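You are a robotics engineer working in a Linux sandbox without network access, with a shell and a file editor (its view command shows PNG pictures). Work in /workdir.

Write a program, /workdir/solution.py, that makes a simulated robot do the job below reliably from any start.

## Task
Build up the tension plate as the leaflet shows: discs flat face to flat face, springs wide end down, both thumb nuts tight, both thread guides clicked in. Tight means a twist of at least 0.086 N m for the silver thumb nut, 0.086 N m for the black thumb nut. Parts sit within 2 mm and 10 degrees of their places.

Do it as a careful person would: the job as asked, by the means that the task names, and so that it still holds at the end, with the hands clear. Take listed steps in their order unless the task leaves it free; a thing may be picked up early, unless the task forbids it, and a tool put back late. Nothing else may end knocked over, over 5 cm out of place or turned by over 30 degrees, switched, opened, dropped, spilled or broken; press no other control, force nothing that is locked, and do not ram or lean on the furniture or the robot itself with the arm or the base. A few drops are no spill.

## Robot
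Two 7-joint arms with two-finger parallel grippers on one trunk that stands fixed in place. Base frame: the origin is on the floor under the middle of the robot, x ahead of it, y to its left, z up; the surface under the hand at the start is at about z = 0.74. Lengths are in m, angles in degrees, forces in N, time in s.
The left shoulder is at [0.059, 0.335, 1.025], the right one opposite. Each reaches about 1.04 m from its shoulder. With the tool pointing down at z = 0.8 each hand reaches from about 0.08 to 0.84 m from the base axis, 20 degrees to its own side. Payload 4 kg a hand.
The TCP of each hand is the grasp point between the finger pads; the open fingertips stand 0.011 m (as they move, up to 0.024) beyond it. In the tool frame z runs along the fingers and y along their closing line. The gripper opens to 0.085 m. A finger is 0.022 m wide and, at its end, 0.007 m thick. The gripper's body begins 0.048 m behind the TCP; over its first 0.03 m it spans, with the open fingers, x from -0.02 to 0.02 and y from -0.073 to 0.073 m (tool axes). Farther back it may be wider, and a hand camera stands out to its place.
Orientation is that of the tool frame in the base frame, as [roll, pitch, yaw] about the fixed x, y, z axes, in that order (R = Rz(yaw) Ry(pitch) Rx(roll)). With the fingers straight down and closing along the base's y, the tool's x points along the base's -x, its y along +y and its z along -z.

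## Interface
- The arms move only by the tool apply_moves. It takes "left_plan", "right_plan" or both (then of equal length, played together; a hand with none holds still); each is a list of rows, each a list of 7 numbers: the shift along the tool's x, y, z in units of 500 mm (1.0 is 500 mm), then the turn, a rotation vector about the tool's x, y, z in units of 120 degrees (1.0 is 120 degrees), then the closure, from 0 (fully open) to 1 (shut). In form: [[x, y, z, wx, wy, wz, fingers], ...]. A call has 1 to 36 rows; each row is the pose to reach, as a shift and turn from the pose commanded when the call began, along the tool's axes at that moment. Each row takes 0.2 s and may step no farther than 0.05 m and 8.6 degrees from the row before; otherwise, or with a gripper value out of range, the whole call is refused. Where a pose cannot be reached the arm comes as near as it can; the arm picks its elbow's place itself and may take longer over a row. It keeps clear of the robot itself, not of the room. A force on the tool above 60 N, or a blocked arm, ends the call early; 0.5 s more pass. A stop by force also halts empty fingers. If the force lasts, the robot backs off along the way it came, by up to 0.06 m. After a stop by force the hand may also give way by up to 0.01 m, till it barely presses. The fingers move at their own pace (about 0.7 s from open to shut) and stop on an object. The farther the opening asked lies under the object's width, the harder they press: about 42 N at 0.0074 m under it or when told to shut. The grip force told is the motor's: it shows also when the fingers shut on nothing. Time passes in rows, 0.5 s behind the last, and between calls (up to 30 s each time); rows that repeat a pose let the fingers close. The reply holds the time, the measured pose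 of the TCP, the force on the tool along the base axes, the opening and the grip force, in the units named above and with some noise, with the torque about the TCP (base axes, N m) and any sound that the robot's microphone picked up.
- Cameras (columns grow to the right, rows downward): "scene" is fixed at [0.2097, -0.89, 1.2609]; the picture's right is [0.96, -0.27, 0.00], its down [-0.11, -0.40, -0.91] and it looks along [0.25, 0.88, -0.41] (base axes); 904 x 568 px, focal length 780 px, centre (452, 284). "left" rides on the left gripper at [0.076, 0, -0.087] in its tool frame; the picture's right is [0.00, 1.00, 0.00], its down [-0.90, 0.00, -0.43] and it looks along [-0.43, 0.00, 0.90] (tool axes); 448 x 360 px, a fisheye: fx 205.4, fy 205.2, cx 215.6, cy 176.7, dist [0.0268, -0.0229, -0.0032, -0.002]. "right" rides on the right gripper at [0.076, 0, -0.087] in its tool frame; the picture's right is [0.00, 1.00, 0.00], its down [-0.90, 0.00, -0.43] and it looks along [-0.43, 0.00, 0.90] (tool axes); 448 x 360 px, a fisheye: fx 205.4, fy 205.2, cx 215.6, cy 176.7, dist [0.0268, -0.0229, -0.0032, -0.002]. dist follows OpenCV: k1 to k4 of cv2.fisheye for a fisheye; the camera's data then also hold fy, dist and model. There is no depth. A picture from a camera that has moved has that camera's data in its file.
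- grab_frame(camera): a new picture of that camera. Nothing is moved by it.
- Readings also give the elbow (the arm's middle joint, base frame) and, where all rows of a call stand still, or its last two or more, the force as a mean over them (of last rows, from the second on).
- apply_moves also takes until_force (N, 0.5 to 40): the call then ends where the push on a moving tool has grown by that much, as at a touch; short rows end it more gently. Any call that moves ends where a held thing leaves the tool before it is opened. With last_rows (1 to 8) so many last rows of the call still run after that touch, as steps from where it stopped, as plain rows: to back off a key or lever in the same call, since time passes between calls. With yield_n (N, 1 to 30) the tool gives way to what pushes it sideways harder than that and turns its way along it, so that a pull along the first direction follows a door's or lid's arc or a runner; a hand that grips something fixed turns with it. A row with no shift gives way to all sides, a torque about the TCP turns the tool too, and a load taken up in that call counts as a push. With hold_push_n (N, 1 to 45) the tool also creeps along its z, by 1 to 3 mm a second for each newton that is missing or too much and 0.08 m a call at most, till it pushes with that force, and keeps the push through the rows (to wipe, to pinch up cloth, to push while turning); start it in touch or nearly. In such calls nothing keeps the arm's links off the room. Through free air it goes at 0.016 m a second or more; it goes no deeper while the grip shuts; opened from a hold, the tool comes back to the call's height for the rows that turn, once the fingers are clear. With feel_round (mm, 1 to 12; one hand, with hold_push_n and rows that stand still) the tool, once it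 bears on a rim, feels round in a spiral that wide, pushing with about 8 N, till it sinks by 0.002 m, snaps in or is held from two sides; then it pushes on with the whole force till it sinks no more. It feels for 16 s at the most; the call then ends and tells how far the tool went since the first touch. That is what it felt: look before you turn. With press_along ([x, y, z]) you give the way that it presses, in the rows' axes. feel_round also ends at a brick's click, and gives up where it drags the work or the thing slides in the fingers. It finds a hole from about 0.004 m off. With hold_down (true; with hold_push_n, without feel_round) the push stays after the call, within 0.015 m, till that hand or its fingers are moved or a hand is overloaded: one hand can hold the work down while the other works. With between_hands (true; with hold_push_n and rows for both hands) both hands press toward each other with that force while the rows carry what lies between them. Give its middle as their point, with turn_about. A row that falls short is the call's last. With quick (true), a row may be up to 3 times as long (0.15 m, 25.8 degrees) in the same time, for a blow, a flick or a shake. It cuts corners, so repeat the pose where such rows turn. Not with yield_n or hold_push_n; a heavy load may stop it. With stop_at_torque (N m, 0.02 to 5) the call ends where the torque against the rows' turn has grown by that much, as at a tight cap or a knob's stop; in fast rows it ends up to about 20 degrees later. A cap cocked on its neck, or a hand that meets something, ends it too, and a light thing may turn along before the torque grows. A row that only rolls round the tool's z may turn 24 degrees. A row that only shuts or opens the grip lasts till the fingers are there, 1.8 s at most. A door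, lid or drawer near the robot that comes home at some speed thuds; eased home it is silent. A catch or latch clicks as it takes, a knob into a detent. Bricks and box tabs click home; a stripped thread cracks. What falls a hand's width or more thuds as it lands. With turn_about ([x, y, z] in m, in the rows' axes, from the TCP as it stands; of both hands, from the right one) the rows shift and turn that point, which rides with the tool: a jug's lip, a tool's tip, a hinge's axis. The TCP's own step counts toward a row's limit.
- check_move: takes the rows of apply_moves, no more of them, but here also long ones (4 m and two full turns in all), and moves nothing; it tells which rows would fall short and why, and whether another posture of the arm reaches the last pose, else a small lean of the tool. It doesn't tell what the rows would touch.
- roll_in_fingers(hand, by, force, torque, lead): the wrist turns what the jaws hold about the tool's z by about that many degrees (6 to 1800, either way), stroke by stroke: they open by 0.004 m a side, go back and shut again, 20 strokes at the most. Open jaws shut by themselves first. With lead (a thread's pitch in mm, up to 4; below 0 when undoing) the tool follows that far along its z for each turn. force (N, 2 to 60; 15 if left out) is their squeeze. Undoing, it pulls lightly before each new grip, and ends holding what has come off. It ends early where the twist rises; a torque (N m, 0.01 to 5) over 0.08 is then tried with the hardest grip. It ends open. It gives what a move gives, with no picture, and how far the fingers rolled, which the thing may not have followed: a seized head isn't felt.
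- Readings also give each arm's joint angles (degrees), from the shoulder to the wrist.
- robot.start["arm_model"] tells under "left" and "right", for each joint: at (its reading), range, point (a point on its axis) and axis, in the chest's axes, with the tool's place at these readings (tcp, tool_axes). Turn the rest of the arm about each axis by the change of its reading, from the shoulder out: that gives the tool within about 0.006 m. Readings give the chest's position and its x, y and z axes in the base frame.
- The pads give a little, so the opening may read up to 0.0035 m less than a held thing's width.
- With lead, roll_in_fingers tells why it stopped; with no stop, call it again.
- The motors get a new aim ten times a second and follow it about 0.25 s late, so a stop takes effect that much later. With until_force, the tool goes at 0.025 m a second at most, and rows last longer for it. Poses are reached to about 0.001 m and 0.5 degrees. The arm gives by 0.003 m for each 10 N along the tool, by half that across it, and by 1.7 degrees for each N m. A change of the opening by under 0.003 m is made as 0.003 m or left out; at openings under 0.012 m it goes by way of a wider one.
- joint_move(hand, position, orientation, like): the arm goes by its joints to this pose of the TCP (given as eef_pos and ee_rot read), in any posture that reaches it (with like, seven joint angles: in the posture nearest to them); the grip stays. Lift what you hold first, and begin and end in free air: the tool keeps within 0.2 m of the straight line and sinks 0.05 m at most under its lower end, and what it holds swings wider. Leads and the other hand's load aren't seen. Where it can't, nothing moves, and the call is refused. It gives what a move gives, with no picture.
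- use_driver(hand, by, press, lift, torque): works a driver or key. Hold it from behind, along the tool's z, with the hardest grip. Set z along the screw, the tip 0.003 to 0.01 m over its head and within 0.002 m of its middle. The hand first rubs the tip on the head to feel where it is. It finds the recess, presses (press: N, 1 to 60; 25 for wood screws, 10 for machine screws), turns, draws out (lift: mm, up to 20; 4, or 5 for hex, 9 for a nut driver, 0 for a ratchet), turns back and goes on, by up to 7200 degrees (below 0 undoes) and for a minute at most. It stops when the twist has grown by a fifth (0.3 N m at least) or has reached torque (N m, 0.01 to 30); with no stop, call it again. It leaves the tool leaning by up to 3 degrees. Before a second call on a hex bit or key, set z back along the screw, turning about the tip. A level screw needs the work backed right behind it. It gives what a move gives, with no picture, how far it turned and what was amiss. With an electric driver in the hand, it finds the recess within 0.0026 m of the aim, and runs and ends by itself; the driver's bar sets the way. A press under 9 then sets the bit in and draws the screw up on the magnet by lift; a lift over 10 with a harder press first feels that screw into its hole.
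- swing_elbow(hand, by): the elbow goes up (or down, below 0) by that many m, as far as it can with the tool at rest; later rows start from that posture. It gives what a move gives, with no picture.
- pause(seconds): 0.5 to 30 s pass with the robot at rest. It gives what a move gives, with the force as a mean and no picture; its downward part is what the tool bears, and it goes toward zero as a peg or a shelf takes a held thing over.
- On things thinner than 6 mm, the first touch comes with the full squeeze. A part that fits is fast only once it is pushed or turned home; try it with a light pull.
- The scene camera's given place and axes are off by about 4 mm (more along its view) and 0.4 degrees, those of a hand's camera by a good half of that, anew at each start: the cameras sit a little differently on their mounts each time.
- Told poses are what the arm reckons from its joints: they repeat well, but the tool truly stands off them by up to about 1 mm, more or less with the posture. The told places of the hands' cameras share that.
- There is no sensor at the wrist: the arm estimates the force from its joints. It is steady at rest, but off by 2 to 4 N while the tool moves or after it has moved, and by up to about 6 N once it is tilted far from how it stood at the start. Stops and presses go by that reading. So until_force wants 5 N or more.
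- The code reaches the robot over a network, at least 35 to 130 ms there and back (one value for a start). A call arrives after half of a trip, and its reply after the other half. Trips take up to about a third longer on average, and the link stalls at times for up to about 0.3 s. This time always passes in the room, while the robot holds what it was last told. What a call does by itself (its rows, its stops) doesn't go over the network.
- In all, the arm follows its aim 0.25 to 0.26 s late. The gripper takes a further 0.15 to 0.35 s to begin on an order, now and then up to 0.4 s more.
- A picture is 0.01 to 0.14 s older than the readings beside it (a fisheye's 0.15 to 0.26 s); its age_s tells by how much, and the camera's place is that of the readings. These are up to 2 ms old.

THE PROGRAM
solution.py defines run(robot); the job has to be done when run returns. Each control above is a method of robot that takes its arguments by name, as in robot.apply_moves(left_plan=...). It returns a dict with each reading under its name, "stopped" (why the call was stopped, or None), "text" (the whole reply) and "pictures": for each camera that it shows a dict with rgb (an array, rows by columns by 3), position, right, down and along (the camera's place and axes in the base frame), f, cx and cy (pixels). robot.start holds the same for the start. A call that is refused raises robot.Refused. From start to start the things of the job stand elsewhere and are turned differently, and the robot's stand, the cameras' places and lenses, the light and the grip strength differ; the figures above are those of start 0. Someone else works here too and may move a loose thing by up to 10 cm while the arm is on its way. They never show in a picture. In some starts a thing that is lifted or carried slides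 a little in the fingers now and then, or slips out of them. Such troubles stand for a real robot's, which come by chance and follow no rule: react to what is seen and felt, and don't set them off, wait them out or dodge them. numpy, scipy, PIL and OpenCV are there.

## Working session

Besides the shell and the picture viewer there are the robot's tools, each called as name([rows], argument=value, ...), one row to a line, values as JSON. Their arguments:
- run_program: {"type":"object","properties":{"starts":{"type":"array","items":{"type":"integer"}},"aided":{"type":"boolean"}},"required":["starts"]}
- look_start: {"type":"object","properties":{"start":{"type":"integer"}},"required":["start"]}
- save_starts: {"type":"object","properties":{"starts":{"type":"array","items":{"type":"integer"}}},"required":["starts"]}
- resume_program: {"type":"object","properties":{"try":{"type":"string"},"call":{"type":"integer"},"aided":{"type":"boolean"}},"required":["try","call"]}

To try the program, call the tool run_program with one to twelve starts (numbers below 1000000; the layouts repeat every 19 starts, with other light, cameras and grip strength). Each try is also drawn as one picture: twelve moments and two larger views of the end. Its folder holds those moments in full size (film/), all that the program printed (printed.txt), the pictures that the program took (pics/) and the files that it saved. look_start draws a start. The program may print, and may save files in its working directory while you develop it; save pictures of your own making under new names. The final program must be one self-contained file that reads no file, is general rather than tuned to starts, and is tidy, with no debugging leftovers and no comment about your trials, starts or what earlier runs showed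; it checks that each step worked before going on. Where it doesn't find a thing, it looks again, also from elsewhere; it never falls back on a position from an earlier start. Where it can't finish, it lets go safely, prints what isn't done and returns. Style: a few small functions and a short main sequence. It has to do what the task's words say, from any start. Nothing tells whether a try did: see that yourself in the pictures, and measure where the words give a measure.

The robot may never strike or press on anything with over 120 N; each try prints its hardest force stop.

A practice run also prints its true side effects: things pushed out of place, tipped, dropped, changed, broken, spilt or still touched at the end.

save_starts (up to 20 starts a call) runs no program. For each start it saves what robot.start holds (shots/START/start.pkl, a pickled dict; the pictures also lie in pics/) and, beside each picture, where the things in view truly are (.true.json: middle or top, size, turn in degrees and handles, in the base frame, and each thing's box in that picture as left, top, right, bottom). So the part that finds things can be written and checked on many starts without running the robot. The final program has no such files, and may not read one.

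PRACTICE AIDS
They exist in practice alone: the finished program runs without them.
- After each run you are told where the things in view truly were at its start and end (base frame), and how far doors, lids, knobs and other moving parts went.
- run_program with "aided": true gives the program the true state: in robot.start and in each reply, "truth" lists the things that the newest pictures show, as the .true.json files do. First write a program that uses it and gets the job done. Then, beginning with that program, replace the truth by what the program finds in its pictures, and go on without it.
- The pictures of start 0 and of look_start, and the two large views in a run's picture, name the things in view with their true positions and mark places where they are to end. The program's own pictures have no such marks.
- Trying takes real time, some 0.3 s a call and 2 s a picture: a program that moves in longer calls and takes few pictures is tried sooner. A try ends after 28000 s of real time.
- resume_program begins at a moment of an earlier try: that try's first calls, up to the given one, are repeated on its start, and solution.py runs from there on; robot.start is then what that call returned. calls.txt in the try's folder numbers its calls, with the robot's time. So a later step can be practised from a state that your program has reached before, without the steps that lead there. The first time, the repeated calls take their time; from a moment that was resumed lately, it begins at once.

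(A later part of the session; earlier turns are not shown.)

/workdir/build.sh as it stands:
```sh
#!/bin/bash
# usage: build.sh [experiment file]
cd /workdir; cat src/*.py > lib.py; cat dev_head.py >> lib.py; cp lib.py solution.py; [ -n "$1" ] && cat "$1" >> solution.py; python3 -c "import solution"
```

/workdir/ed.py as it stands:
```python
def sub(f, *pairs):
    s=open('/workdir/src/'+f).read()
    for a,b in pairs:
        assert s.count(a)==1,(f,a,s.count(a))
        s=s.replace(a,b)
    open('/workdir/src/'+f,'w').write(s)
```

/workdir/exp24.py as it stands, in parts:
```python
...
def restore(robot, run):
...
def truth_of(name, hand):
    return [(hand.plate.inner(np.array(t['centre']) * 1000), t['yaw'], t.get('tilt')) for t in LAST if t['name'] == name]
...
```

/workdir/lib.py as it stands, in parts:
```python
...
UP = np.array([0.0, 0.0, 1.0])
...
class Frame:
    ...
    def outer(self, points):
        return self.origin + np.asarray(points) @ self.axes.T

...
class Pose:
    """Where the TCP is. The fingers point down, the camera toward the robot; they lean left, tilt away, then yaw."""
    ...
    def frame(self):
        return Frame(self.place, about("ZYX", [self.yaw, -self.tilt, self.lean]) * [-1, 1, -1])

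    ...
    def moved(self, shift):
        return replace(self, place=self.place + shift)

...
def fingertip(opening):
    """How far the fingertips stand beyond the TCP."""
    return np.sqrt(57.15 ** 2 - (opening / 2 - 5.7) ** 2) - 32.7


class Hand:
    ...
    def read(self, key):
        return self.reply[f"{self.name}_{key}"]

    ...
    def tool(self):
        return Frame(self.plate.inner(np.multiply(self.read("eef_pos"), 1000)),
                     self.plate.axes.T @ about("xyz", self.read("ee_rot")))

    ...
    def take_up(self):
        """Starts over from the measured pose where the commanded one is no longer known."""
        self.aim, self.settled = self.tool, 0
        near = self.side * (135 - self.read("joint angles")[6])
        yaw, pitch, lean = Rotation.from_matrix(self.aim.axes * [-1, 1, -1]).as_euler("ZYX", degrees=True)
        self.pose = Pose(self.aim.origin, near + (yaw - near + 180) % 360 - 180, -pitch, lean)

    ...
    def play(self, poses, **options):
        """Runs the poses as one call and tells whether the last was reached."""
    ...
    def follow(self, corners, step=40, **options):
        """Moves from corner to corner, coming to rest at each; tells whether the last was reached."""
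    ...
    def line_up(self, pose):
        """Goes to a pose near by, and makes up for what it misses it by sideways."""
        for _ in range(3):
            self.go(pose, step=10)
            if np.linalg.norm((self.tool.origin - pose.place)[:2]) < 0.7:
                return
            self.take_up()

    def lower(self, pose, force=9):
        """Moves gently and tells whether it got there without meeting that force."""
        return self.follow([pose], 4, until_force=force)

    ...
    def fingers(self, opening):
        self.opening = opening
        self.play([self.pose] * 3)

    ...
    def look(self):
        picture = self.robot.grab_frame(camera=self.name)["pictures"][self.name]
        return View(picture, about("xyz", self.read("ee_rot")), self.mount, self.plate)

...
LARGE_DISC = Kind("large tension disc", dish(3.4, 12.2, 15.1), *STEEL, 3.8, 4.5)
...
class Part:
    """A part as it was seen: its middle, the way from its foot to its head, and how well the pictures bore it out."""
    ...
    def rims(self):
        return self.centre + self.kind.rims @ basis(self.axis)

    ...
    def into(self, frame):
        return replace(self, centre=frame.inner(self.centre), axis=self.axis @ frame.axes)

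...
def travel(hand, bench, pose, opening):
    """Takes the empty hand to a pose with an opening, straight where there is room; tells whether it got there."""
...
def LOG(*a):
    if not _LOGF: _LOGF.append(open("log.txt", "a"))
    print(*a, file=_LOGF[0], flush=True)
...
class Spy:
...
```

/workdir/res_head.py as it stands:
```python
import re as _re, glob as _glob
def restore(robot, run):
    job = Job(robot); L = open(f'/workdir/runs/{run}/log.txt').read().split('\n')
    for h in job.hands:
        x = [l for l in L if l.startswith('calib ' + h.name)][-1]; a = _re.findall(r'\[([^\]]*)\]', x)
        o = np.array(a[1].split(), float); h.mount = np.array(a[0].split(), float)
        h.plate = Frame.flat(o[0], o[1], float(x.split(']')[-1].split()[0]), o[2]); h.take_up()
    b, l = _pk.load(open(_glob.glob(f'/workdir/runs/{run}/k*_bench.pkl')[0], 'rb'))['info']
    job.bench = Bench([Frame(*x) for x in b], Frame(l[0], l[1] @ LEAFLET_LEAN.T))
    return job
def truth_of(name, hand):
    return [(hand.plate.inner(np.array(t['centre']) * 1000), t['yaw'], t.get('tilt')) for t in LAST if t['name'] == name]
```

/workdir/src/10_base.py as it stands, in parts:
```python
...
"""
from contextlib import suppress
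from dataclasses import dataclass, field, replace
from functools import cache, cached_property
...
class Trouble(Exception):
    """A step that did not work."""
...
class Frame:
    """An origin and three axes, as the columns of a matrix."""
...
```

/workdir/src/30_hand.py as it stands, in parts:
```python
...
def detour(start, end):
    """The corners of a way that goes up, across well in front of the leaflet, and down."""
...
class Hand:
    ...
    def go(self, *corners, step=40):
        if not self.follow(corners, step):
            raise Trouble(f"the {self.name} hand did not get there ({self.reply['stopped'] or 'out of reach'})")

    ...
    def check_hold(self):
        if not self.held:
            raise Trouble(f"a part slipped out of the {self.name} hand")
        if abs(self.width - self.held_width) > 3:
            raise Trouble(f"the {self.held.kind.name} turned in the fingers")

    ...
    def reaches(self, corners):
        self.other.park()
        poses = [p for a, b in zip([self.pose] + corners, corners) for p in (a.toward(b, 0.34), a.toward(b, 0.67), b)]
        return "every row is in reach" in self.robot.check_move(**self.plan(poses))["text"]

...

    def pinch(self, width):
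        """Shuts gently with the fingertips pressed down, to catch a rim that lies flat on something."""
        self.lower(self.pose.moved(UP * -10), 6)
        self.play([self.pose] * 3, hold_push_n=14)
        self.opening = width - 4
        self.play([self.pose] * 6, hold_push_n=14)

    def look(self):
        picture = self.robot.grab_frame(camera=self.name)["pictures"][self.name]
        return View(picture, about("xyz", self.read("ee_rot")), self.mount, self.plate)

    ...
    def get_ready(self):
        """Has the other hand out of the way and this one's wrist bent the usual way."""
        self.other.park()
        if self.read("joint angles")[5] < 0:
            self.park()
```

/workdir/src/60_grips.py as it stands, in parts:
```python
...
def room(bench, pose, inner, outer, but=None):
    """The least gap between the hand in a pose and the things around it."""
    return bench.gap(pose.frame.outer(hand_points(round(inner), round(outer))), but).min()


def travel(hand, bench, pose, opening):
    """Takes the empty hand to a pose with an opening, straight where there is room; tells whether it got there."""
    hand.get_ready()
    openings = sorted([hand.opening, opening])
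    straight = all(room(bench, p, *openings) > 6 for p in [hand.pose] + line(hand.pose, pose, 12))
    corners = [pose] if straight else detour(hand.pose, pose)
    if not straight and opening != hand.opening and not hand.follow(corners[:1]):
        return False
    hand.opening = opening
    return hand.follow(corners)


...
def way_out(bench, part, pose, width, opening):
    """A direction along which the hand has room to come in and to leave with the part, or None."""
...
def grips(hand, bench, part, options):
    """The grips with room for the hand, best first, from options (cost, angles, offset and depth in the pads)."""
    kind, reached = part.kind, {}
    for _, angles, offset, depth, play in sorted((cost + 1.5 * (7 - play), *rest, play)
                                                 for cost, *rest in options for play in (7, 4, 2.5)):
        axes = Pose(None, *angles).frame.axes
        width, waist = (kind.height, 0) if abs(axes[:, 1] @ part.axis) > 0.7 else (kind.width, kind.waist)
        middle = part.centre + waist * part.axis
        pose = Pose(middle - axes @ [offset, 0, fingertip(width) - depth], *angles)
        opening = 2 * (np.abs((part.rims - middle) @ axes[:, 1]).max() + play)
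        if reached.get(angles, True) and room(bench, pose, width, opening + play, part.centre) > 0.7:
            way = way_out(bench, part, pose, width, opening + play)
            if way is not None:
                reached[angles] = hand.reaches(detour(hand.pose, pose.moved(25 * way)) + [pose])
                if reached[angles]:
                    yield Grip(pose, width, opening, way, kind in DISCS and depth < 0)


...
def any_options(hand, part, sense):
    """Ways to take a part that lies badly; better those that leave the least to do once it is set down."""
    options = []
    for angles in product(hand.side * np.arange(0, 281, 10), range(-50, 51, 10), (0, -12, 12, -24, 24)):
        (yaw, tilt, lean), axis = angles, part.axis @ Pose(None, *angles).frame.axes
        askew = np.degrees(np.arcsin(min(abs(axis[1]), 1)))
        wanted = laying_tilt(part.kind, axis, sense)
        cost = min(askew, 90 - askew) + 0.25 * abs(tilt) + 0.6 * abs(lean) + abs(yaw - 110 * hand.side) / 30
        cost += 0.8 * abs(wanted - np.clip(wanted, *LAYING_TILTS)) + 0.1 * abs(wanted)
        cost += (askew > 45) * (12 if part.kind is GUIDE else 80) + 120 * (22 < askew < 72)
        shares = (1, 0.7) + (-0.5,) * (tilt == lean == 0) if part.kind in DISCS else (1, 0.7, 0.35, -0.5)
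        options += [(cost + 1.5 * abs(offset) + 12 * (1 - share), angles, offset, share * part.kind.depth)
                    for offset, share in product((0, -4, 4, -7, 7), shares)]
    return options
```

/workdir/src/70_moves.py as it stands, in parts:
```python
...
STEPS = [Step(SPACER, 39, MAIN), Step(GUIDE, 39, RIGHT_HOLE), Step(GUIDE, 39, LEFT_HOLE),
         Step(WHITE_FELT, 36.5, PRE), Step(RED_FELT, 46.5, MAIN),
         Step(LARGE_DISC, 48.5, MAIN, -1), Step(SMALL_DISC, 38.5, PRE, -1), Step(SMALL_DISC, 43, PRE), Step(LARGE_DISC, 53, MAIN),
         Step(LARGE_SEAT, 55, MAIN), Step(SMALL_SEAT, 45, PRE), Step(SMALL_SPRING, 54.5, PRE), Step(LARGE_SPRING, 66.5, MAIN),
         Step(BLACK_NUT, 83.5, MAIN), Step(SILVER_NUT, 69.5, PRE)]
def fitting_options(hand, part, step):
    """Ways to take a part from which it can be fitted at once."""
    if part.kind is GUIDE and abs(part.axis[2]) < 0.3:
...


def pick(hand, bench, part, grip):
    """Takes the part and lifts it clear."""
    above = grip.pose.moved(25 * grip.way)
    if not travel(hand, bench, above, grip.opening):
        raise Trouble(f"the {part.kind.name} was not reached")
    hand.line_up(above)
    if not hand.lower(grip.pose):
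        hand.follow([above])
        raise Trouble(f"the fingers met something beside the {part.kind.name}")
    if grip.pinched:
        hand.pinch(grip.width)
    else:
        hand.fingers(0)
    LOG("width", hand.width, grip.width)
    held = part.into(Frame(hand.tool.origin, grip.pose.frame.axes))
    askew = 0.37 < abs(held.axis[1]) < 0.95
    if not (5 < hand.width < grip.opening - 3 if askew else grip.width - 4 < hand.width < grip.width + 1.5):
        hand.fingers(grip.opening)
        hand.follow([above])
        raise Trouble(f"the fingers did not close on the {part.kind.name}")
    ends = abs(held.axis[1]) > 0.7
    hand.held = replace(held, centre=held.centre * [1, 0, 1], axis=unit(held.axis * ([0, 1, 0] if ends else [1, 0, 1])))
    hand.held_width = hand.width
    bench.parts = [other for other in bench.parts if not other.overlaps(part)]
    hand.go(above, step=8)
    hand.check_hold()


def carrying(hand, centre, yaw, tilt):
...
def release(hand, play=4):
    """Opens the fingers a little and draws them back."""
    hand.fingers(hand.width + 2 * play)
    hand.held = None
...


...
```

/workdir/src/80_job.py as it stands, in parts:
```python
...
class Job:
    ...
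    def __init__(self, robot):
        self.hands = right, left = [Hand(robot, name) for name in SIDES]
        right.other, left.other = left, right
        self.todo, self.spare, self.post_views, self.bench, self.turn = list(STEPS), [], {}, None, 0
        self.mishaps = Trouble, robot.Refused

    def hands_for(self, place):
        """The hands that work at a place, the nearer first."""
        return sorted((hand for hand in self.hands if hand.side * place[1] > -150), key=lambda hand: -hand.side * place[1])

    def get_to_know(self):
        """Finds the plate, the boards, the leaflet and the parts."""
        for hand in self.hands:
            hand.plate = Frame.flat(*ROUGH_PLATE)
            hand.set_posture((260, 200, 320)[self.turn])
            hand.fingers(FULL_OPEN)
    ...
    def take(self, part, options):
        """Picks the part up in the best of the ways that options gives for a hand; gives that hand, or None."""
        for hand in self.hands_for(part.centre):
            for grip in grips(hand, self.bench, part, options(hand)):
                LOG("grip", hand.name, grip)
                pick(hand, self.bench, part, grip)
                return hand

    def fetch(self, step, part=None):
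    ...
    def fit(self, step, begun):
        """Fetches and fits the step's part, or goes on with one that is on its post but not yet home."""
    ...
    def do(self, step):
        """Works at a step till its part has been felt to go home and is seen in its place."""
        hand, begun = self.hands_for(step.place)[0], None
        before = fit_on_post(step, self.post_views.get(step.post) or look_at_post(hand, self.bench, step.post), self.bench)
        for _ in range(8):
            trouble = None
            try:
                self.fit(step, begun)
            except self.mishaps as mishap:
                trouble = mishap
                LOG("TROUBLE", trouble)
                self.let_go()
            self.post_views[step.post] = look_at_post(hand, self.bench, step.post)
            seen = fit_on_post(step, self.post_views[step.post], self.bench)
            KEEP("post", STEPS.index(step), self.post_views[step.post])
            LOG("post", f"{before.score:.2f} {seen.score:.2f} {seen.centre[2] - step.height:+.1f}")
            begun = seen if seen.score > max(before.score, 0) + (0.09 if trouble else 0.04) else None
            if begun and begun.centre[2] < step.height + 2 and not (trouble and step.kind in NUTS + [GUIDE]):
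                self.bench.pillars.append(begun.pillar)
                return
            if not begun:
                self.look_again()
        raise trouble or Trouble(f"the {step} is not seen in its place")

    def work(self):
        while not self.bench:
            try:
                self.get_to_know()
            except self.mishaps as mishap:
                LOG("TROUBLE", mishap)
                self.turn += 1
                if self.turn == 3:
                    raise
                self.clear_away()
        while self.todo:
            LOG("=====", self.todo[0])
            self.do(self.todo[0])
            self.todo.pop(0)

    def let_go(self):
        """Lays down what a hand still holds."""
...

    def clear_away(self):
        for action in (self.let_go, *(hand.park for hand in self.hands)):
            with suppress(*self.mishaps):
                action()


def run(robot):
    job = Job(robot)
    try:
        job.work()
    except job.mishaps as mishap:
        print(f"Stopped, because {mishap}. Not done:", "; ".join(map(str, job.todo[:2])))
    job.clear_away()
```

```bash
cd /workdir && cat res_head.py > exp24.py && cat >> exp24.py <<'EOF'
def run(robot):
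    robot = Spy(robot); job = restore(robot, '023_start1'); B = job.bench
    for h in job.hands: h.opening = h.width
    R, L = job.hands
    kind, hand, g = LARGE_DISC, R, np.array([-61.8, -186.6, 12])
    for k, (f, sq, yaw) in enumerate([(6, 3, 90)] + [(14, 4, 90), (14, 4, 75), (6, 4, 90), (8, 3, 120), (14, 6, 45), (14, 30, 90), (25, 4, 90)] * 2):
            pose = Pose(g * [1, 1, 0] + UP * (10 + fingertip(kind.width + 6)), 90 * hand.side)
            travel(hand, B, pose.moved(UP * 25), kind.width + 6); hand.look()
            T = min(truth_of(kind.name, hand), key=lambda t: np.linalg.norm(t[0] - g)); g = T[0]
            axes = Pose(None, yaw * hand.side).frame.axes
            pose = Pose(g - UP * 2 - axes @ [0, 0, fingertip(kind.width)], yaw * hand.side)
            hand.line_up(pose.moved(UP * 12)); hand.lower(pose.moved(UP * -8), 6)
            hand.play([hand.pose] * 3, hold_push_n=f); hand.opening = max(kind.width - sq, 0); hand.play([hand.pose] * 6, hold_push_n=f)
            w, gf, tz = hand.width, hand.read('grip_force'), hand.tool.outer([0, 0, fingertip(hand.width)])[2]
            z = hand.pose
            if k == 0:
                hand.follow([z.moved([-60, 0, 1.5])], 3); z = hand.pose
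            hand.follow([z.moved(UP * 20)], 4); hand.take_up(); hand.look()
            T2 = min(truth_of(kind.name, hand), key=lambda t: np.linalg.norm(t[0] - g))
            LOG("RESULT", f, sq, yaw, f"w {w:.1f} gf {gf} tz {tz:.1f} -> w {hand.width:.1f} {T2[0].round()} tilt {T2[2]} {T2[1]:.0f}")
            if T2[0][2] > g[2] + 2: hand.lower(z.moved(UP * -10), 6)
            g = T2[0]
            hand.fingers(kind.width + 6)
EOF
./build.sh exp24.py
```

```text
(no output)
```

resume_program(try="023_start1", call=388, aided=true)

```text
start 1: the program ran to its end; ended at 927 s after 142 calls; force stops 0; side effects: none; picture: runs/026_start1/film.png
truly, at the start (base frame, m): white felt washer middle [0.405, 0.416, 0.762], turned 101.0 degrees; small tension disc middle [0.416, 0.361, 0.759], turned 101.0 degrees; small tension disc middle [0.426, 0.306, 0.762], turned 101.0 degrees; small spring seat middle [0.436, 0.251, 0.762], turned 101.0 degrees; small beehive spring middle [0.33, 0.265, 0.747], turned -5.0 degrees; blue spacer barrel middle [0.384, 0.065, 0.745], turned 41.0 degrees; red felt washer middle [0.42, -0.11, 0.762], turned 92.0 degrees; large tension disc middle [0.422, -0.166, 0.759], turned 92.0 degrees; large tension disc middle [0.424, -0.222, 0.762], turned 92.0 degrees; large spring seat middle [0.426, -0.278, 0.762], turned 92.0 degrees; large beehive spring middle [0.599, -0.317, 0.749], turned -44.0 degrees; silver thumb nut middle [0.323, 0.054, 0.748], turned 60.0 degrees; thread guide middle [0.361, 0.132, 0.747], turned 104.0 degrees; black thumb nut middle [0.355, -0.211, 0.748], turned 108.0 degrees; thread guide middle [0.319, -0.069, 0.747], turned 7.0 degrees; leaflet middle [0.62, 0.048, 0.887],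 turned -86.0 degrees
truly, at the end (base frame, m): white felt washer middle [0.48, 0.083, 0.776], turned 102.0 degrees; small tension disc middle [0.415, 0.361, 0.759], turned 101.0 degrees; small tension disc middle [0.426, 0.306, 0.762], turned 101.0 degrees; small spring seat middle [0.436, 0.251, 0.762], turned 101.0 degrees; small beehive spring middle [0.33, 0.265, 0.747], turned -5.0 degrees; blue spacer barrel middle [0.479, 0.017, 0.779], turned 40.0 degrees; red felt washer middle [0.48, 0.017, 0.786], turned 91.0 degrees; large tension disc middle [0.408, -0.131, 0.752], turned 18.0 degrees; large tension disc middle [0.423, -0.222, 0.762], turned 92.0 degrees; large spring seat middle [0.425, -0.278, 0.762], turned 92.0 degrees; large beehive spring middle [0.599, -0.317, 0.749], turned -44.0 degrees; silver thumb nut middle [0.323, 0.054, 0.748], turned 60.0 degrees; thread guide middle [0.48, 0.132, 0.779], turned 88.0 degrees; black thumb nut middle [0.355, -0.211, 0.748], turned 108.0 degrees; thread guide middle [0.48, -0.032, 0.779], turned -89.0 degrees; peg board middle [0.452, -0.193, 0.752], turned -88.0 degrees
```

```bash
cd /workdir && d=$(ls -d runs/026*); grep RESULT $d/log.txt | cut -c8-100 | paste - - ; grep -A8 Traceback $d/log.txt | tail -5
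```

```text
6 3 90 w 29.6 gf 5.9 tz 9.9 -> w 26.8 [ -85. -187.   12.] tilt 180 -7	14 4 90 w 29.6 gf 9.8 tz 9.3 -> w 25.2 [ -83. -184.   12.] tilt 180 4
14 4 75 w 29.6 gf 9.7 tz 9.3 -> w 25.2 [ -82. -184.   12.] tilt 180 5	6 4 90 w 28.3 gf 5.1 tz 9.7 -> w 25.5 [ -83. -184.   12.] tilt 180 8
8 3 120 w 28.3 gf 3.0 tz 9.8 -> w 28.3 [ -82. -182.   30.] tilt 169 23	14 6 45 w 24.7 gf 2.4 tz 19.3 -> w 23.9 [ -80. -182.   12.] tilt 180 23
14 30 90 w 28.1 gf 26.0 tz 10.2 -> w 0.0 [ -76. -180.   12.] tilt 180 18	25 4 90 w 28.3 gf 7.8 tz 9.7 -> w 25.5 [ -75. -180.   12.] tilt 180 18
14 4 90 w 28.3 gf 4.7 tz 9.8 -> w 26.0 [ -75. -180.   12.] tilt 180 18	14 4 75 w 26.5 gf 1.8 tz 19.2 -> w 25.5 [ -75. -180.   12.] tilt 180 18
6 4 90 w 28.3 gf 5.2 tz 9.9 -> w 26.0 [ -75. -181.   12.] tilt 180 18	8 3 120 w 28.9 gf 4.2 tz 10.1 -> w 27.6 [ -74. -181.   13.] tilt 178 22
14 6 45 w 24.4 gf 1.1 tz 24.1 -> w 23.9 [ -74. -181.   12.] tilt 180 22	14 30 90 w 28.3 gf 25.1 tz 10.3 -> w 0.0 [ -73. -180.   12.] tilt 180 21
25 4 90 w 28.3 gf 10.2 tz 9.7 -> w 23.1 [ -72. -181.   12.] tilt 180 18	
```

```bash
cd /workdir && sed -n 1,12p runs/026_start1/log.txt | sed -E 's/ j \[[^]]*\]//' | cut -c1-200; python3 - <<'EOF'
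s=open('exp24.py').read()
s=s.replace("hand.follow([z.moved([-60, 0, 1.5])], 3); z = hand.pose","hand.opening = kind.width + 3; hand.play([hand.pose] * 3); z = hand.pose; hand.follow([z.moved([0, 0, 1.5]), z.moved([0, 75, 1.5])], 3); z = hand.pose")
open('exp24.py','w').write(s)
EOF
./build.sh exp24.py
```

```text
#1 t=703.0 apply r n=5  [0.418, -0.137, 0.7979] [-179.7, 0.2, 90.3] F [-0.9, -0.9, -1.3] w 0.0364 0.0 
#2 look right
#3 t=704.9 apply r n=6  [0.4185, -0.1369, 0.7852] [-179.7, 0.2, 90.3] F [0.0, 0.0, 0.5] w 0.0364 0.1 
#4 t=707.0 apply r n=10 {'until_force': 6} [0.4182, -0.1363, 0.7729] [179.9, 0.0, 90.3] F [0.4, -1.8, 0.2] w 0.0364 0.2 stopped in row 7 (right hand): the force on the tool changed by as much as was a
#5 t=708.1 apply r n=3 {'hold_push_n': 6} [0.4184, -0.1363, 0.7728] [179.9, 0.0, 90.3] F [-1.0, -2.5, 6.5] w 0.0369 0.7 
#6 t=710.3 apply r n=6 {'hold_push_n': 6} [0.4181, -0.1363, 0.7737] [179.9, 0.0, 90.3] F [-1.2, -2.3, 6.6] w 0.0296 5.9 
#7 t=713.4 apply r n=24  [0.3945, -0.1358, 0.7754] [179.1, -0.2, 90.3] F [-0.4, -1.2, 0.6] w 0.0268 0.3 stopped in row 11 (right hand): the held thing left the tool; the commanded pose is now the meas
#8 t=716.0 apply r n=10  [0.3944, -0.1355, 0.7948] [179.1, -0.2, 90.2] F [1.0, -1.2, -1.5] w 0.0268 0.1 
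#9 look right
RESULT 6 3 90 w 29.6 gf 5.9 tz 9.9 -> w 26.8 [ -85. -187.   12.] tilt 180 -7
#10 t=717.6 apply r n=3  [0.3944, -0.1355, 0.7948] [179.2, -0.2, 90.2] F [1.0, -1.2, -1.6] w 0.0356 0.0 
#11 t=719.3 apply r n=5  [0.3954, -0.1368, 0.798] [179.8, 0.2, 90.2] F [0.5, 0.1, -1.1] w 0.0356 0.1 
```

resume_program(try="023_start1", call=388, aided=true)

```text
start 1: the program ran to its end; ended at 916 s after 140 calls; force stops 0; side effects: none; picture: runs/027_start1/film.png
truly, at the start (base frame, m): white felt washer middle [0.405, 0.416, 0.762], turned 101.0 degrees; small tension disc middle [0.416, 0.361, 0.759], turned 101.0 degrees; small tension disc middle [0.426, 0.306, 0.762], turned 101.0 degrees; small spring seat middle [0.436, 0.251, 0.762], turned 101.0 degrees; small beehive spring middle [0.33, 0.265, 0.747], turned -5.0 degrees; blue spacer barrel middle [0.384, 0.065, 0.745], turned 41.0 degrees; red felt washer middle [0.42, -0.11, 0.762], turned 92.0 degrees; large tension disc middle [0.422, -0.166, 0.759], turned 92.0 degrees; large tension disc middle [0.424, -0.222, 0.762], turned 92.0 degrees; large spring seat middle [0.426, -0.278, 0.762], turned 92.0 degrees; large beehive spring middle [0.599, -0.317, 0.749], turned -44.0 degrees; silver thumb nut middle [0.323, 0.054, 0.748], turned 60.0 degrees; thread guide middle [0.361, 0.132, 0.747], turned 104.0 degrees; black thumb nut middle [0.355, -0.211, 0.748], turned 108.0 degrees; thread guide middle [0.319, -0.069, 0.747], turned 7.0 degrees; leaflet middle [0.62, 0.048, 0.887], turned -86.0 degrees
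truly, at the end (base frame, m): white felt washer middle [0.48, 0.083, 0.776], turned 102.0 degrees; small tension disc middle [0.415, 0.361, 0.759], turned 101.0 degrees; small tension disc middle [0.426, 0.306, 0.762], turned 101.0 degrees; small spring seat middle [0.436, 0.251, 0.762], turned 101.0 degrees; small beehive spring middle [0.33, 0.265, 0.747], turned -5.0 degrees; blue spacer barrel middle [0.479, 0.017, 0.779], turned 40.0 degrees; red felt washer middle [0.48, 0.017, 0.786], turned 91.0 degrees; large tension disc middle [0.417, -0.13, 0.752], turned -15.0 degrees; large tension disc middle [0.423, -0.215, 0.762], turned 91.0 degrees; large spring seat middle [0.424, -0.271, 0.762], turned 91.0 degrees; large beehive spring middle [0.599, -0.317, 0.749], turned -44.0 degrees; silver thumb nut middle [0.323, 0.054, 0.748], turned 60.0 degrees; thread guide middle [0.48, 0.132, 0.779], turned 88.0 degrees; black thumb nut middle [0.355, -0.211, 0.748], turned 108.0 degrees; thread guide middle [0.48, -0.032, 0.779], turned -89.0 degrees; peg board middle [0.452, -0.186, 0.752], turned -89.0 degrees
```

```bash
cd /workdir && d=$(ls -d runs/027*); grep RESULT $d/log.txt | cut -c8-100 | paste - - ; grep -A8 Traceback $d/log.txt | tail -5
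```

```text
6 3 90 w 29.6 gf 5.7 tz 10.0 -> w 33.3 [ -63. -180.   12.] tilt 180 -6	14 4 90 w 29.6 gf 10.0 tz 9.7 -> w 25.5 [ -63. -180.   12.] tilt 180 -7
14 4 75 w 28.9 gf 5.9 tz 10.0 -> w 26.0 [ -63. -180.   12.] tilt 180 -5	6 4 90 w 29.6 gf 7.5 tz 9.8 -> w 25.5 [ -63. -179.   12.] tilt 180 -5
8 3 120 w 28.9 gf 5.8 tz 10.2 -> w 26.0 [ -64. -180.   12.] tilt 180 -6	14 6 45 w 25.5 gf 2.7 tz 19.4 -> w 24.4 [ -64. -180.   12.] tilt 180 -6
14 30 90 w 29.1 gf 22.8 tz 10.1 -> w 0.0 [ -64. -180.   12.] tilt 180 -7	25 4 90 w 29.6 gf 10.3 tz 9.7 -> w 24.7 [ -64. -180.   12.] tilt 180 -7
14 4 90 w 29.1 gf 9.2 tz 9.7 -> w 25.2 [ -64. -179.   12.] tilt 180 -10	14 4 75 w 29.1 gf 8.3 tz 9.7 -> w 25.5 [ -64. -179.   12.] tilt 180 -10
6 4 90 w 28.3 gf 5.8 tz 10.6 -> w 26.0 [ -64. -179.   12.] tilt 180 -10	8 3 120 w 28.3 gf 5.1 tz 9.7 -> w 26.5 [ -64. -180.   12.] tilt 180 -12
14 6 45 w 24.7 gf 1.7 tz 19.4 -> w 24.4 [ -64. -180.   12.] tilt 180 -12	14 30 90 w 0.0 gf 15.9 tz 14.1 -> w 0.0 [ -63. -180.   12.] tilt 180 -13
25 4 90 w 28.9 gf 6.7 tz 9.7 -> w 25.5 [ -63. -180.   12.] tilt 180 -15	
```

```bash
cd /workdir && sed -n 5,14p runs/027_start1/log.txt | sed -E 's/ j \[[^]]*\]//' | cut -c1-220; ls runs/027_start1/pics | head -4
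```

```text
#5 t=708.0 apply r n=3 {'hold_push_n': 6} [0.4182, -0.1367, 0.7728] [179.8, -0.1, 90.3] F [-0.4, -2.1, 6.5] w 0.0369 0.7 
#6 t=710.2 apply r n=6 {'hold_push_n': 6} [0.4181, -0.1364, 0.7738] [179.9, -0.1, 90.2] F [-0.5, -1.3, 5.2] w 0.0296 5.7 
#7 t=712.6 apply r n=3  [0.418, -0.1364, 0.775] [179.8, -0.1, 90.3] F [0.6, -0.2, 0.9] w 0.0333 0.0 
#8 t=718.0 apply r n=24  [0.4183, -0.0818, 0.7734] [179.9, 0.1, 90.3] F [0.2, -4.9, 4.3] w 0.0333 0.4 
#9 t=720.6 apply r n=10  [0.4182, -0.0615, 0.7729] [179.9, 0.0, 90.2] F [0.0, -1.3, 0.6] w 0.0333 0.0 
#10 t=723.2 apply r n=10  [0.4184, -0.061, 0.7935] [179.9, -0.1, 90.2] F [0.4, -1.1, 0.0] w 0.0333 0.1 
#11 look right
RESULT 6 3 90 w 29.6 gf 5.7 tz 10.0 -> w 33.3 [ -63. -180.   12.] tilt 180 -6
#12 t=724.5 apply r n=3  [0.4183, -0.061, 0.7935] [179.9, 0.0, 90.2] F [0.3, -1.1, 0.0] w 0.0359 0.2 
#13 t=726.3 apply r n=6  [0.4162, -0.1304, 0.7982] [179.8, -0.1, 89.7] F [0.2, -0.2, 1.5] w 0.0359 0.1 
439_right.json
439_right.png
448_right.json
448_right.png
```

```bash
cd /workdir && python3 - <<'EOF'
s=open('exp24.py').read()
s=s.replace("z.moved([0, 75, 1.5])","z.moved([-60, 0, 1.5])").replace("[0, 0, 1.5]), ","[0, 0, 1.5]), ")
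open('exp24.py','w').write(s)
EOF
./build.sh exp24.py
```

```text
(no output)
```

resume_program(try="023_start1", call=388, aided=true)

```text
start 1: the program ran to its end; ended at 915 s after 140 calls; force stops 0; side effects: none; picture: runs/028_start1/film.png
truly, at the start (base frame, m): white felt washer middle [0.405, 0.416, 0.762], turned 101.0 degrees; small tension disc middle [0.416, 0.361, 0.759], turned 101.0 degrees; small tension disc middle [0.426, 0.306, 0.762], turned 101.0 degrees; small spring seat middle [0.436, 0.251, 0.762], turned 101.0 degrees; small beehive spring middle [0.33, 0.265, 0.747], turned -5.0 degrees; blue spacer barrel middle [0.384, 0.065, 0.745], turned 41.0 degrees; red felt washer middle [0.42, -0.11, 0.762], turned 92.0 degrees; large tension disc middle [0.422, -0.166, 0.759], turned 92.0 degrees; large tension disc middle [0.424, -0.222, 0.762], turned 92.0 degrees; large spring seat middle [0.426, -0.278, 0.762], turned 92.0 degrees; large beehive spring middle [0.599, -0.317, 0.749], turned -44.0 degrees; silver thumb nut middle [0.323, 0.054, 0.748], turned 60.0 degrees; thread guide middle [0.361, 0.132, 0.747], turned 104.0 degrees; black thumb nut middle [0.355, -0.211, 0.748], turned 108.0 degrees; thread guide middle [0.319, -0.069, 0.747], turned 7.0 degrees; leaflet middle [0.62, 0.048, 0.887], turned -86.0 degrees
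truly, at the end (base frame, m): white felt washer middle [0.48, 0.083, 0.776], turned 102.0 degrees; small tension disc middle [0.415, 0.361, 0.759], turned 101.0 degrees; small tension disc middle [0.426, 0.306, 0.762], turned 101.0 degrees; small spring seat middle [0.436, 0.251, 0.762], turned 101.0 degrees; small beehive spring middle [0.33, 0.265, 0.747], turned -5.0 degrees; blue spacer barrel middle [0.479, 0.017, 0.779], turned 40.0 degrees; red felt washer middle [0.48, 0.017, 0.786], turned 91.0 degrees; large tension disc middle [0.346, -0.139, 0.742], turned -8.0 degrees; large tension disc middle [0.403, -0.218, 0.762], turned 98.0 degrees; large spring seat middle [0.412, -0.272, 0.762], turned 101.0 degrees; large beehive spring middle [0.599, -0.317, 0.749], turned -44.0 degrees; silver thumb nut middle [0.323, 0.054, 0.748], turned 60.0 degrees; thread guide middle [0.48, 0.132, 0.779], turned 88.0 degrees; black thumb nut middle [0.355, -0.211, 0.748], turned 108.0 degrees; thread guide middle [0.48, -0.032, 0.779], turned -89.0 degrees; peg board middle [0.428, -0.185, 0.752], turned -80.0 degrees
```

```bash
cd /workdir && d=$(ls -d runs/028*); grep RESULT $d/log.txt | cut -c8-100 | paste - - ; grep -A8 Traceback $d/log.txt | tail -5
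```

```text
6 3 90 w 29.6 gf 5.7 tz 10.0 -> w 33.3 [-103. -185.    2.] tilt 180 -19	14 4 90 w 26.5 gf 1.4 tz 9.3 -> w 26.0 [-103. -185.    2.] tilt 180 -19
14 4 75 w 27.3 gf 2.2 tz 9.2 -> w 26.5 [-103. -185.    2.] tilt 180 -19	6 4 90 w 27.3 gf 1.8 tz 9.5 -> w 26.5 [-103. -185.    2.] tilt 180 -19
8 3 120 w 28.3 gf 3.9 tz 9.5 -> w 26.8 [-103. -185.    2.] tilt 180 -19	14 6 45 w 25.2 gf 2.5 tz 9.4 -> w 24.4 [-104. -185.    2.] tilt 180 -19
14 30 90 w 0.0 gf 16.4 tz 9.7 -> w 0.0 [-116. -187.    2.] tilt 180 -12	25 4 90 w 28.9 gf 5.4 tz 8.7 -> w 26.5 [-116. -187.    2.] tilt 180 -12
14 4 90 w 27.3 gf 3.3 tz 9.4 -> w 26.0 [-121. -187.    2.] tilt 180 -12	14 4 75 w 26.5 gf 1.3 tz 9.2 -> w 25.5 [-121. -187.    2.] tilt 180 -12
6 4 90 w 27.3 gf 2.1 tz 9.7 -> w 26.0 [-122. -187.    2.] tilt 180 -12	8 3 120 w 28.3 gf 4.4 tz 9.5 -> w 26.8 [-122. -187.    2.] tilt 180 -12
14 6 45 w 25.2 gf 1.4 tz 9.4 -> w 24.7 [-122. -187.    2.] tilt 180 -12	14 30 90 w 0.0 gf 16.0 tz 9.6 -> w 0.0 [-134. -189.    2.] tilt 180 -8
25 4 90 w 30.4 gf 6.9 tz 7.5 -> w 26.5 [-134. -189.    2.] tilt 180 -8	
```

```bash
cd /workdir && tail -2 runs/028_start1/calls.txt; cat res_head.py > exp24.py && cat >> exp24.py <<'EOF'
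def run(robot):
    robot = Spy(robot); job = restore(robot, '023_start1'); B = job.bench
    for h in job.hands: h.opening = h.width
    R, L = job.hands
    kind, hand, g = LARGE_DISC, R, np.array([-134, -189., 2])
    for k, (f, sq, yaw) in enumerate([(14, 4, 180), (14, 4, 170), (6, 4, 190), (8, 3, 180), (14, 6, 180), (14, 30, 180), (25, 4, 180)] * 2):
            pose = Pose(g * [1, 1, 0] + UP * (10 + fingertip(kind.width + 6)), 180 * hand.side)
            travel(hand, B, pose.moved(UP * 25), kind.width + 6); hand.look()
            T = min(truth_of(kind.name, hand), key=lambda t: np.linalg.norm(t[0] - g)); g = T[0]
            axes = Pose(None, yaw * hand.side).frame.axes
            pose = Pose(g - UP * 2 - axes @ [0, 0, fingertip(kind.width)], yaw * hand.side)
            hand.line_up(pose.moved(UP * 12)); hand.lower(pose.moved(UP * -8), 6)
            hand.play([hand.pose] * 3, hold_push_n=f); hand.opening = max(kind.width - sq, 0); hand.play([hand.pose] * 6, hold_push_n=f)
            w, gf, tz = hand.width, hand.read('grip_force'), hand.tool.outer([0, 0, fingertip(hand.width)])[2]
            z = hand.pose
            hand.follow([z.moved(UP * 20)], 4); hand.take_up(); hand.look()
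            T2 = min(truth_of(kind.name, hand), key=lambda t: np.linalg.norm(t[0] - g))
            LOG("RESULT", f, sq, yaw, f"w {w:.1f} gf {gf} tz {tz:.1f} -> w {hand.width:.1f} {T2[0].round()} tilt {T2[2]} {T2[1]:.0f}")
            if T2[0][2] > g[2] + 2: hand.lower(z.moved(UP * -10), 6)
            g = T2[0]
            hand.fingers(kind.width + 6)
EOF
./build.sh exp24.py
```

```text
527 913.1 s grab_frame
528 914.7 s apply_moves
```

resume_program(try="028_start1", call=528, aided=true)

```text
start 1: the program ran to its end; ended at 1127 s after 135 calls; force stops 0; side effects: none; picture: runs/029_start1/film.png
truly, at the start (base frame, m): white felt washer middle [0.405, 0.416, 0.762], turned 101.0 degrees; small tension disc middle [0.416, 0.361, 0.759], turned 101.0 degrees; small tension disc middle [0.426, 0.306, 0.762], turned 101.0 degrees; small spring seat middle [0.436, 0.251, 0.762], turned 101.0 degrees; small beehive spring middle [0.33, 0.265, 0.747], turned -5.0 degrees; blue spacer barrel middle [0.384, 0.065, 0.745], turned 41.0 degrees; red felt washer middle [0.42, -0.11, 0.762], turned 92.0 degrees; large tension disc middle [0.422, -0.166, 0.759], turned 92.0 degrees; large tension disc middle [0.424, -0.222, 0.762], turned 92.0 degrees; large spring seat middle [0.426, -0.278, 0.762], turned 92.0 degrees; large beehive spring middle [0.599, -0.317, 0.749], turned -44.0 degrees; silver thumb nut middle [0.323, 0.054, 0.748], turned 60.0 degrees; thread guide middle [0.361, 0.132, 0.747], turned 104.0 degrees; black thumb nut middle [0.355, -0.211, 0.748], turned 108.0 degrees; thread guide middle [0.319, -0.069, 0.747], turned 7.0 degrees; leaflet middle [0.62, 0.048, 0.887], turned -86.0 degrees
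truly, at the end (base frame, m): white felt washer middle [0.48, 0.083, 0.776], turned 102.0 degrees; small tension disc middle [0.415, 0.361, 0.759], turned 101.0 degrees; small tension disc middle [0.426, 0.306, 0.762], turned 101.0 degrees; small spring seat middle [0.436, 0.251, 0.762], turned 101.0 degrees; small beehive spring middle [0.33, 0.265, 0.747], turned -5.0 degrees; blue spacer barrel middle [0.479, 0.017, 0.779], turned 40.0 degrees; red felt washer middle [0.48, 0.017, 0.786], turned 91.0 degrees; large tension disc middle [0.343, -0.139, 0.742], turned 0.0 degrees; large tension disc middle [0.406, -0.225, 0.762], turned 98.0 degrees; large spring seat middle [0.415, -0.28, 0.762], turned 100.0 degrees; large beehive spring middle [0.599, -0.317, 0.749], turned -44.0 degrees; silver thumb nut middle [0.323, 0.054, 0.748], turned 60.0 degrees; thread guide middle [0.48, 0.132, 0.779], turned 88.0 degrees; black thumb nut middle [0.355, -0.211, 0.748], turned 108.0 degrees; thread guide middle [0.48, -0.032, 0.779], turned -89.0 degrees; peg board middle [0.431, -0.192, 0.752], turned -80.0 degrees
```

```bash
cd /workdir && d=$(ls -d runs/029*); grep RESULT $d/log.txt | cut -c8-100 | paste - - ; grep -A8 Traceback $d/log.txt | tail -5
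```

```text
14 4 180 w 27.6 gf 3.6 tz 9.5 -> w 26.0 [-134. -189.    2.] tilt 180 -8	14 4 170 w 29.6 gf 10.5 tz -0.1 -> w 25.2 [-134. -189.    2.] tilt 180 -7
6 4 190 w 26.5 gf 0.8 tz 9.6 -> w 26.5 [-134. -189.    2.] tilt 180 -7	8 3 180 w 29.1 gf 5.2 tz -0.1 -> w 26.8 [-134. -189.    2.] tilt 180 -7
14 6 180 w 25.2 gf 2.0 tz 8.9 -> w 24.4 [-134. -189.    2.] tilt 180 -7	14 30 180 w 28.9 gf 25.5 tz 0.1 -> w 0.0 [-136. -189.    2.] tilt 180 -2
25 4 180 w 28.9 gf 8.9 tz -0.2 -> w 28.3 [-137. -189.   13.] tilt 180 -1	14 4 180 w 28.3 gf 7.0 tz -0.2 -> w 28.3 [-137. -189.   17.] tilt 180 -1
14 4 170 w 29.6 gf 9.7 tz -0.1 -> w 25.2 [-137. -188.    2.] tilt 180 1	6 4 190 w 29.6 gf 9.7 tz -0.2 -> w 25.2 [-137. -188.    2.] tilt 180 1
8 3 180 w 28.3 gf 5.3 tz -0.2 -> w 28.3 [-137. -188.   20.] tilt 179 -1	14 6 180 w 28.3 gf 11.6 tz -0.2 -> w 28.3 [-138. -189.   17.] tilt 180 0
14 30 180 w 28.3 gf 25.6 tz 0.0 -> w 28.3 [-137. -189.   17.] tilt 180 0	25 4 180 w 28.3 gf 9.2 tz -0.2 -> w 28.3 [-138. -189.   13.] tilt 180 0
```

```bash
cd /workdir
python3 - <<'EOF'
from ed import sub
sub('30_hand.py',
('''    def pinch(self, width):
        """Shuts gently with the fingertips pressed down, to catch a rim that lies flat on something."""
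        self.lower(self.pose.moved(UP * -10), 6)
        self.play([self.pose] * 3, hold_push_n=14)
        self.opening = width - 4
        self.play([self.pose] * 6, hold_push_n=14)
''','''    def pinch(self, width):
        """Shuts gently with the fingertips pressed down, to catch a rim that lies flat on something, and lifts a little."""
        self.lower(self.pose.moved(UP * -10), 6)
        self.play([self.pose] * 3, hold_push_n=14)
        self.opening = width - 4
        self.play([self.pose] * 6, hold_push_n=14)
        self.follow([self.pose.moved(UP * 16)], 3)
        self.take_up()
        self.play([self.pose] * 3)
'''))
sub('60_grips.py',
('''    kind, reached = part.kind, {}
''','''    kind, tried = part.kind, set()
'''),
('''        if reached.get(angles, True) and room(bench, pose, width, opening + play, part.centre) > 0.7:
            way = way_out(bench, part, pose, width, opening + play)
            if way is not None:
                reached[angles] = hand.reaches(detour(hand.pose, pose.moved(25 * way)) + [pose])
                if reached[angles]:
''','''        if angles not in tried and room(bench, pose, width, opening + play, part.centre) > 0.7:
            way = way_out(bench, part, pose, width, opening + play)
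            if way is not None:
                tried.add(angles)
                if hand.reaches(detour(hand.pose, pose.moved(25 * way)) + [pose]):
'''),
('''shares = (1, 0.7) + (-0.5,) * (tilt == lean == 0)''','''shares = (1, 0.7, 0.53) + (-0.5,) * (tilt == lean == 0)'''),
('''    hand.get_ready()
    openings = sorted''','''    hand.get_ready()
    hand.held = None
    openings = sorted'''))
sub('70_moves.py',
('''    """Takes the part and lifts it clear."""''','''    """Takes the part and lifts it clear; tells whether the fingers caught it."""'''),
('''    if grip.pinched:
        hand.pinch(grip.width)
    else:
        hand.fingers(0)
    LOG("width", hand.width, grip.width)
    held = part.into(Frame(hand.tool.origin, grip.pose.frame.axes))
    askew = 0.37 < abs(held.axis[1]) < 0.95
    if not (5 < hand.width < grip.opening - 3 if askew else grip.width - 4 < hand.width < grip.width + 1.5):
        hand.fingers(grip.opening)
        hand.follow([above])
        raise Trouble(f"the fingers did not close on the {part.kind.name}")
''','''    if grip.pinched:
        hand.pinch(grip.width)
        place = grip.pose.place - UP * (grip.pose.place[2] - fingertip(grip.width) - part.rims[:, 2].min())
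    else:
        hand.fingers(0)
        place = hand.tool.origin
    LOG("width", hand.width, grip.width)
    held = part.into(Frame(place, grip.pose.frame.axes))
    askew, give = 0.37 < abs(held.axis[1]) < 0.95, 2.8 if grip.pinched else 4
    if not (5 < hand.width < grip.opening - 3 if askew else grip.width - give < hand.width < grip.width + 1.5):
        hand.fingers(grip.opening)
        hand.follow([above])
        return False
'''),
('''    hand.go(above, step=8)
    hand.check_hold()
''','''    hand.go(above, step=8)
    hand.check_hold()
    return True
'''))
sub('80_job.py',
('''            for grip in grips(hand, self.bench, part, options(hand)):
                LOG("grip", hand.name, grip)
                pick(hand, self.bench, part, grip)
                return hand
''','''            for count, grip in enumerate(grips(hand, self.bench, part, options(hand)), 1):
                LOG("grip", hand.name, grip)
                if pick(hand, self.bench, part, grip):
                    return hand
                if count == 6 or not grip.pinched:
                    raise Trouble(f"the fingers did not close on the {part.kind.name}")
'''),
('''        for _ in range(8):
            trouble = None
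            try:
                self.fit(step, begun)
            except self.mishaps as mishap:
                trouble = mishap
                LOG("TROUBLE", trouble)
                self.let_go()
''','''        for _ in range(10):
            if trouble := self.attempt(self.fit, step, begun):
                self.attempt(self.let_go)
'''),
('''        while not self.bench:
            try:
                self.get_to_know()
            except self.mishaps as mishap:
                LOG("TROUBLE", mishap)
                self.turn += 1
                if self.turn == 3:
                    raise
                self.clear_away()
''','''        while trouble := self.attempt(self.get_to_know):
            self.turn += 1
            if self.turn == 3:
                raise trouble
            self.clear_away()
'''),
('''            with suppress(*self.mishaps):
                action()
''','''            self.attempt(action)
'''),
('''        self.mishaps = Trouble, robot.Refused

''','''        self.mishaps = Trouble, robot.Refused

    def attempt(self, action, *arguments):
        """Runs an action; gives what went wrong in it, or None."""
        try:
            action(*arguments)
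        except self.mishaps as mishap:
            LOG("TROUBLE", mishap)
            return mishap

'''),
('''    try:
        job.work()
    except job.mishaps as mishap:
        print(f"Stopped, because {mishap}. Not done:"''','''    if trouble := job.attempt(job.work):
        print(f"Stopped, because {trouble}. Not done:"'''))
sub('10_base.py',('from contextlib import suppress\n',''))
EOF
cat res_head.py > exp25.py && cat >> exp25.py <<'EOF'
def run(robot):
    robot = Spy(robot); job = restore(robot, '023_start1'); B = job.bench
    for h in job.hands: h.opening = h.width
    R, L = job.hands
    g = np.array([-61.8, -186.6, 12.05])
    for rep in range(5):
        R.look(); T = min(truth_of(LARGE_DISC.name, R), key=lambda t: np.linalg.norm(t[0] - g)); g = np.r_[T[0][:2], 12.05]
        part = Part(LARGE_DISC, g, -UP, 1); step = STEPS[5]
        t = job.attempt(job.take, part, lambda hand: fitting_options(hand, part, step))
        LOG("RESULT", t, T)
        if R.held:
            R.lower(R.pose.moved(UP * -40), 6); release(R)
EOF
./build.sh exp25.py
```

```text
(no output)
```

resume_program(try="023_start1", call=388, aided=true)

```text
start 1: the program ran to its end; ended at 1275 s after 345 calls; force stops 0; side effects: none; picture: runs/030_start1/film.png
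truly, at the start (base frame, m): white felt washer middle [0.405, 0.416, 0.762], turned 101.0 degrees; small tension disc middle [0.416, 0.361, 0.759], turned 101.0 degrees; small tension disc middle [0.426, 0.306, 0.762], turned 101.0 degrees; small spring seat middle [0.436, 0.251, 0.762], turned 101.0 degrees; small beehive spring middle [0.33, 0.265, 0.747], turned -5.0 degrees; blue spacer barrel middle [0.384, 0.065, 0.745], turned 41.0 degrees; red felt washer middle [0.42, -0.11, 0.762], turned 92.0 degrees; large tension disc middle [0.422, -0.166, 0.759], turned 92.0 degrees; large tension disc middle [0.424, -0.222, 0.762], turned 92.0 degrees; large spring seat middle [0.426, -0.278, 0.762], turned 92.0 degrees; large beehive spring middle [0.599, -0.317, 0.749], turned -44.0 degrees; silver thumb nut middle [0.323, 0.054, 0.748], turned 60.0 degrees; thread guide middle [0.361, 0.132, 0.747], turned 104.0 degrees; black thumb nut middle [0.355, -0.211, 0.748], turned 108.0 degrees; thread guide middle [0.319, -0.069, 0.747], turned 7.0 degrees; leaflet middle [0.62, 0.048, 0.887], turned -86.0 degrees
truly, at the end (base frame, m): white felt washer middle [0.48, 0.083, 0.776], turned 102.0 degrees; small tension disc middle [0.415, 0.361, 0.759], turned 101.0 degrees; small tension disc middle [0.426, 0.306, 0.762], turned 101.0 degrees; small spring seat middle [0.436, 0.251, 0.762], turned 101.0 degrees; small beehive spring middle [0.33, 0.265, 0.747], turned -5.0 degrees; blue spacer barrel middle [0.479, 0.017, 0.779], turned 40.0 degrees; red felt washer middle [0.48, 0.017, 0.786], turned 91.0 degrees; large tension disc middle [0.418, -0.137, 0.752], turned -10.0 degrees; large tension disc middle [0.427, -0.22, 0.762], turned 92.0 degrees;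 large spring seat middle [0.431, -0.274, 0.762], turned 89.0 degrees; large beehive spring middle [0.599, -0.317, 0.749], turned -44.0 degrees; silver thumb nut middle [0.323, 0.054, 0.748], turned 60.0 degrees; thread guide middle [0.48, 0.132, 0.779], turned 88.0 degrees; black thumb nut middle [0.355, -0.211, 0.748], turned 108.0 degrees; thread guide middle [0.48, -0.032, 0.779], turned -89.0 degrees; peg board middle [0.457, -0.19, 0.752], turned -88.0 degrees
```

```bash
cd /workdir && d=$(ls -d runs/030*); grep -E '^(RESULT|width|grip)' $d/log.txt | sed -E 's/grip.*yaw=([-0-9]*).*/\1/; s/([0-9]\.[0-9])[0-9]{4,}/\1/g; s/width//' | cut -c1-110 | tr '\n' ' '; grep -A8 Traceback $d/log.txt | tail -5
```

```text
-90  25.2 30.2 -105  25.2 30.2 -75  25.2 30.2 -120  25.5 30.2 -60  26.0 30.2 -45  27.5 30.2 RESULT None (array([ -61.81, -186.67,   11.95]), -5.0, 180) -90  24.7 30.2 -105  25.2 30.2 -75  25.5 30.2 -120  26.0 30.2 -60  25.5 30.2 -45  28.2 30.2 RESULT None (array([ -61.81, -186.67,   11.95]), -9.0, 180) -90  25.5 30.2 -105  24.7 30.2 -75  25.2 30.2 -120  25.5 30.2 -60  25.2 30.2 -45  25.5 30.2 RESULT the fingers did not close on the large tension disc (array([ -61.81, -186.67,   11.95]), -9.0, 180) -90  26.0 30.2 -105  24.7 30.2 -75  25.5 30.2 -120  25.5 30.2 -60  25.2 30.2 -45  28.2 30.2 RESULT None (array([ -61.81, -186.67,   11.95]), -9.0, 180) -90  25.2 30.2 -105  25.2 30.2 -75  25.5 30.2 -120  25.5 30.2 -60  25.2 30.2 -45  28.2 30.2 RESULT None (array([ -62.81, -185.67,   11.95]), -10.0, 180) 
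```

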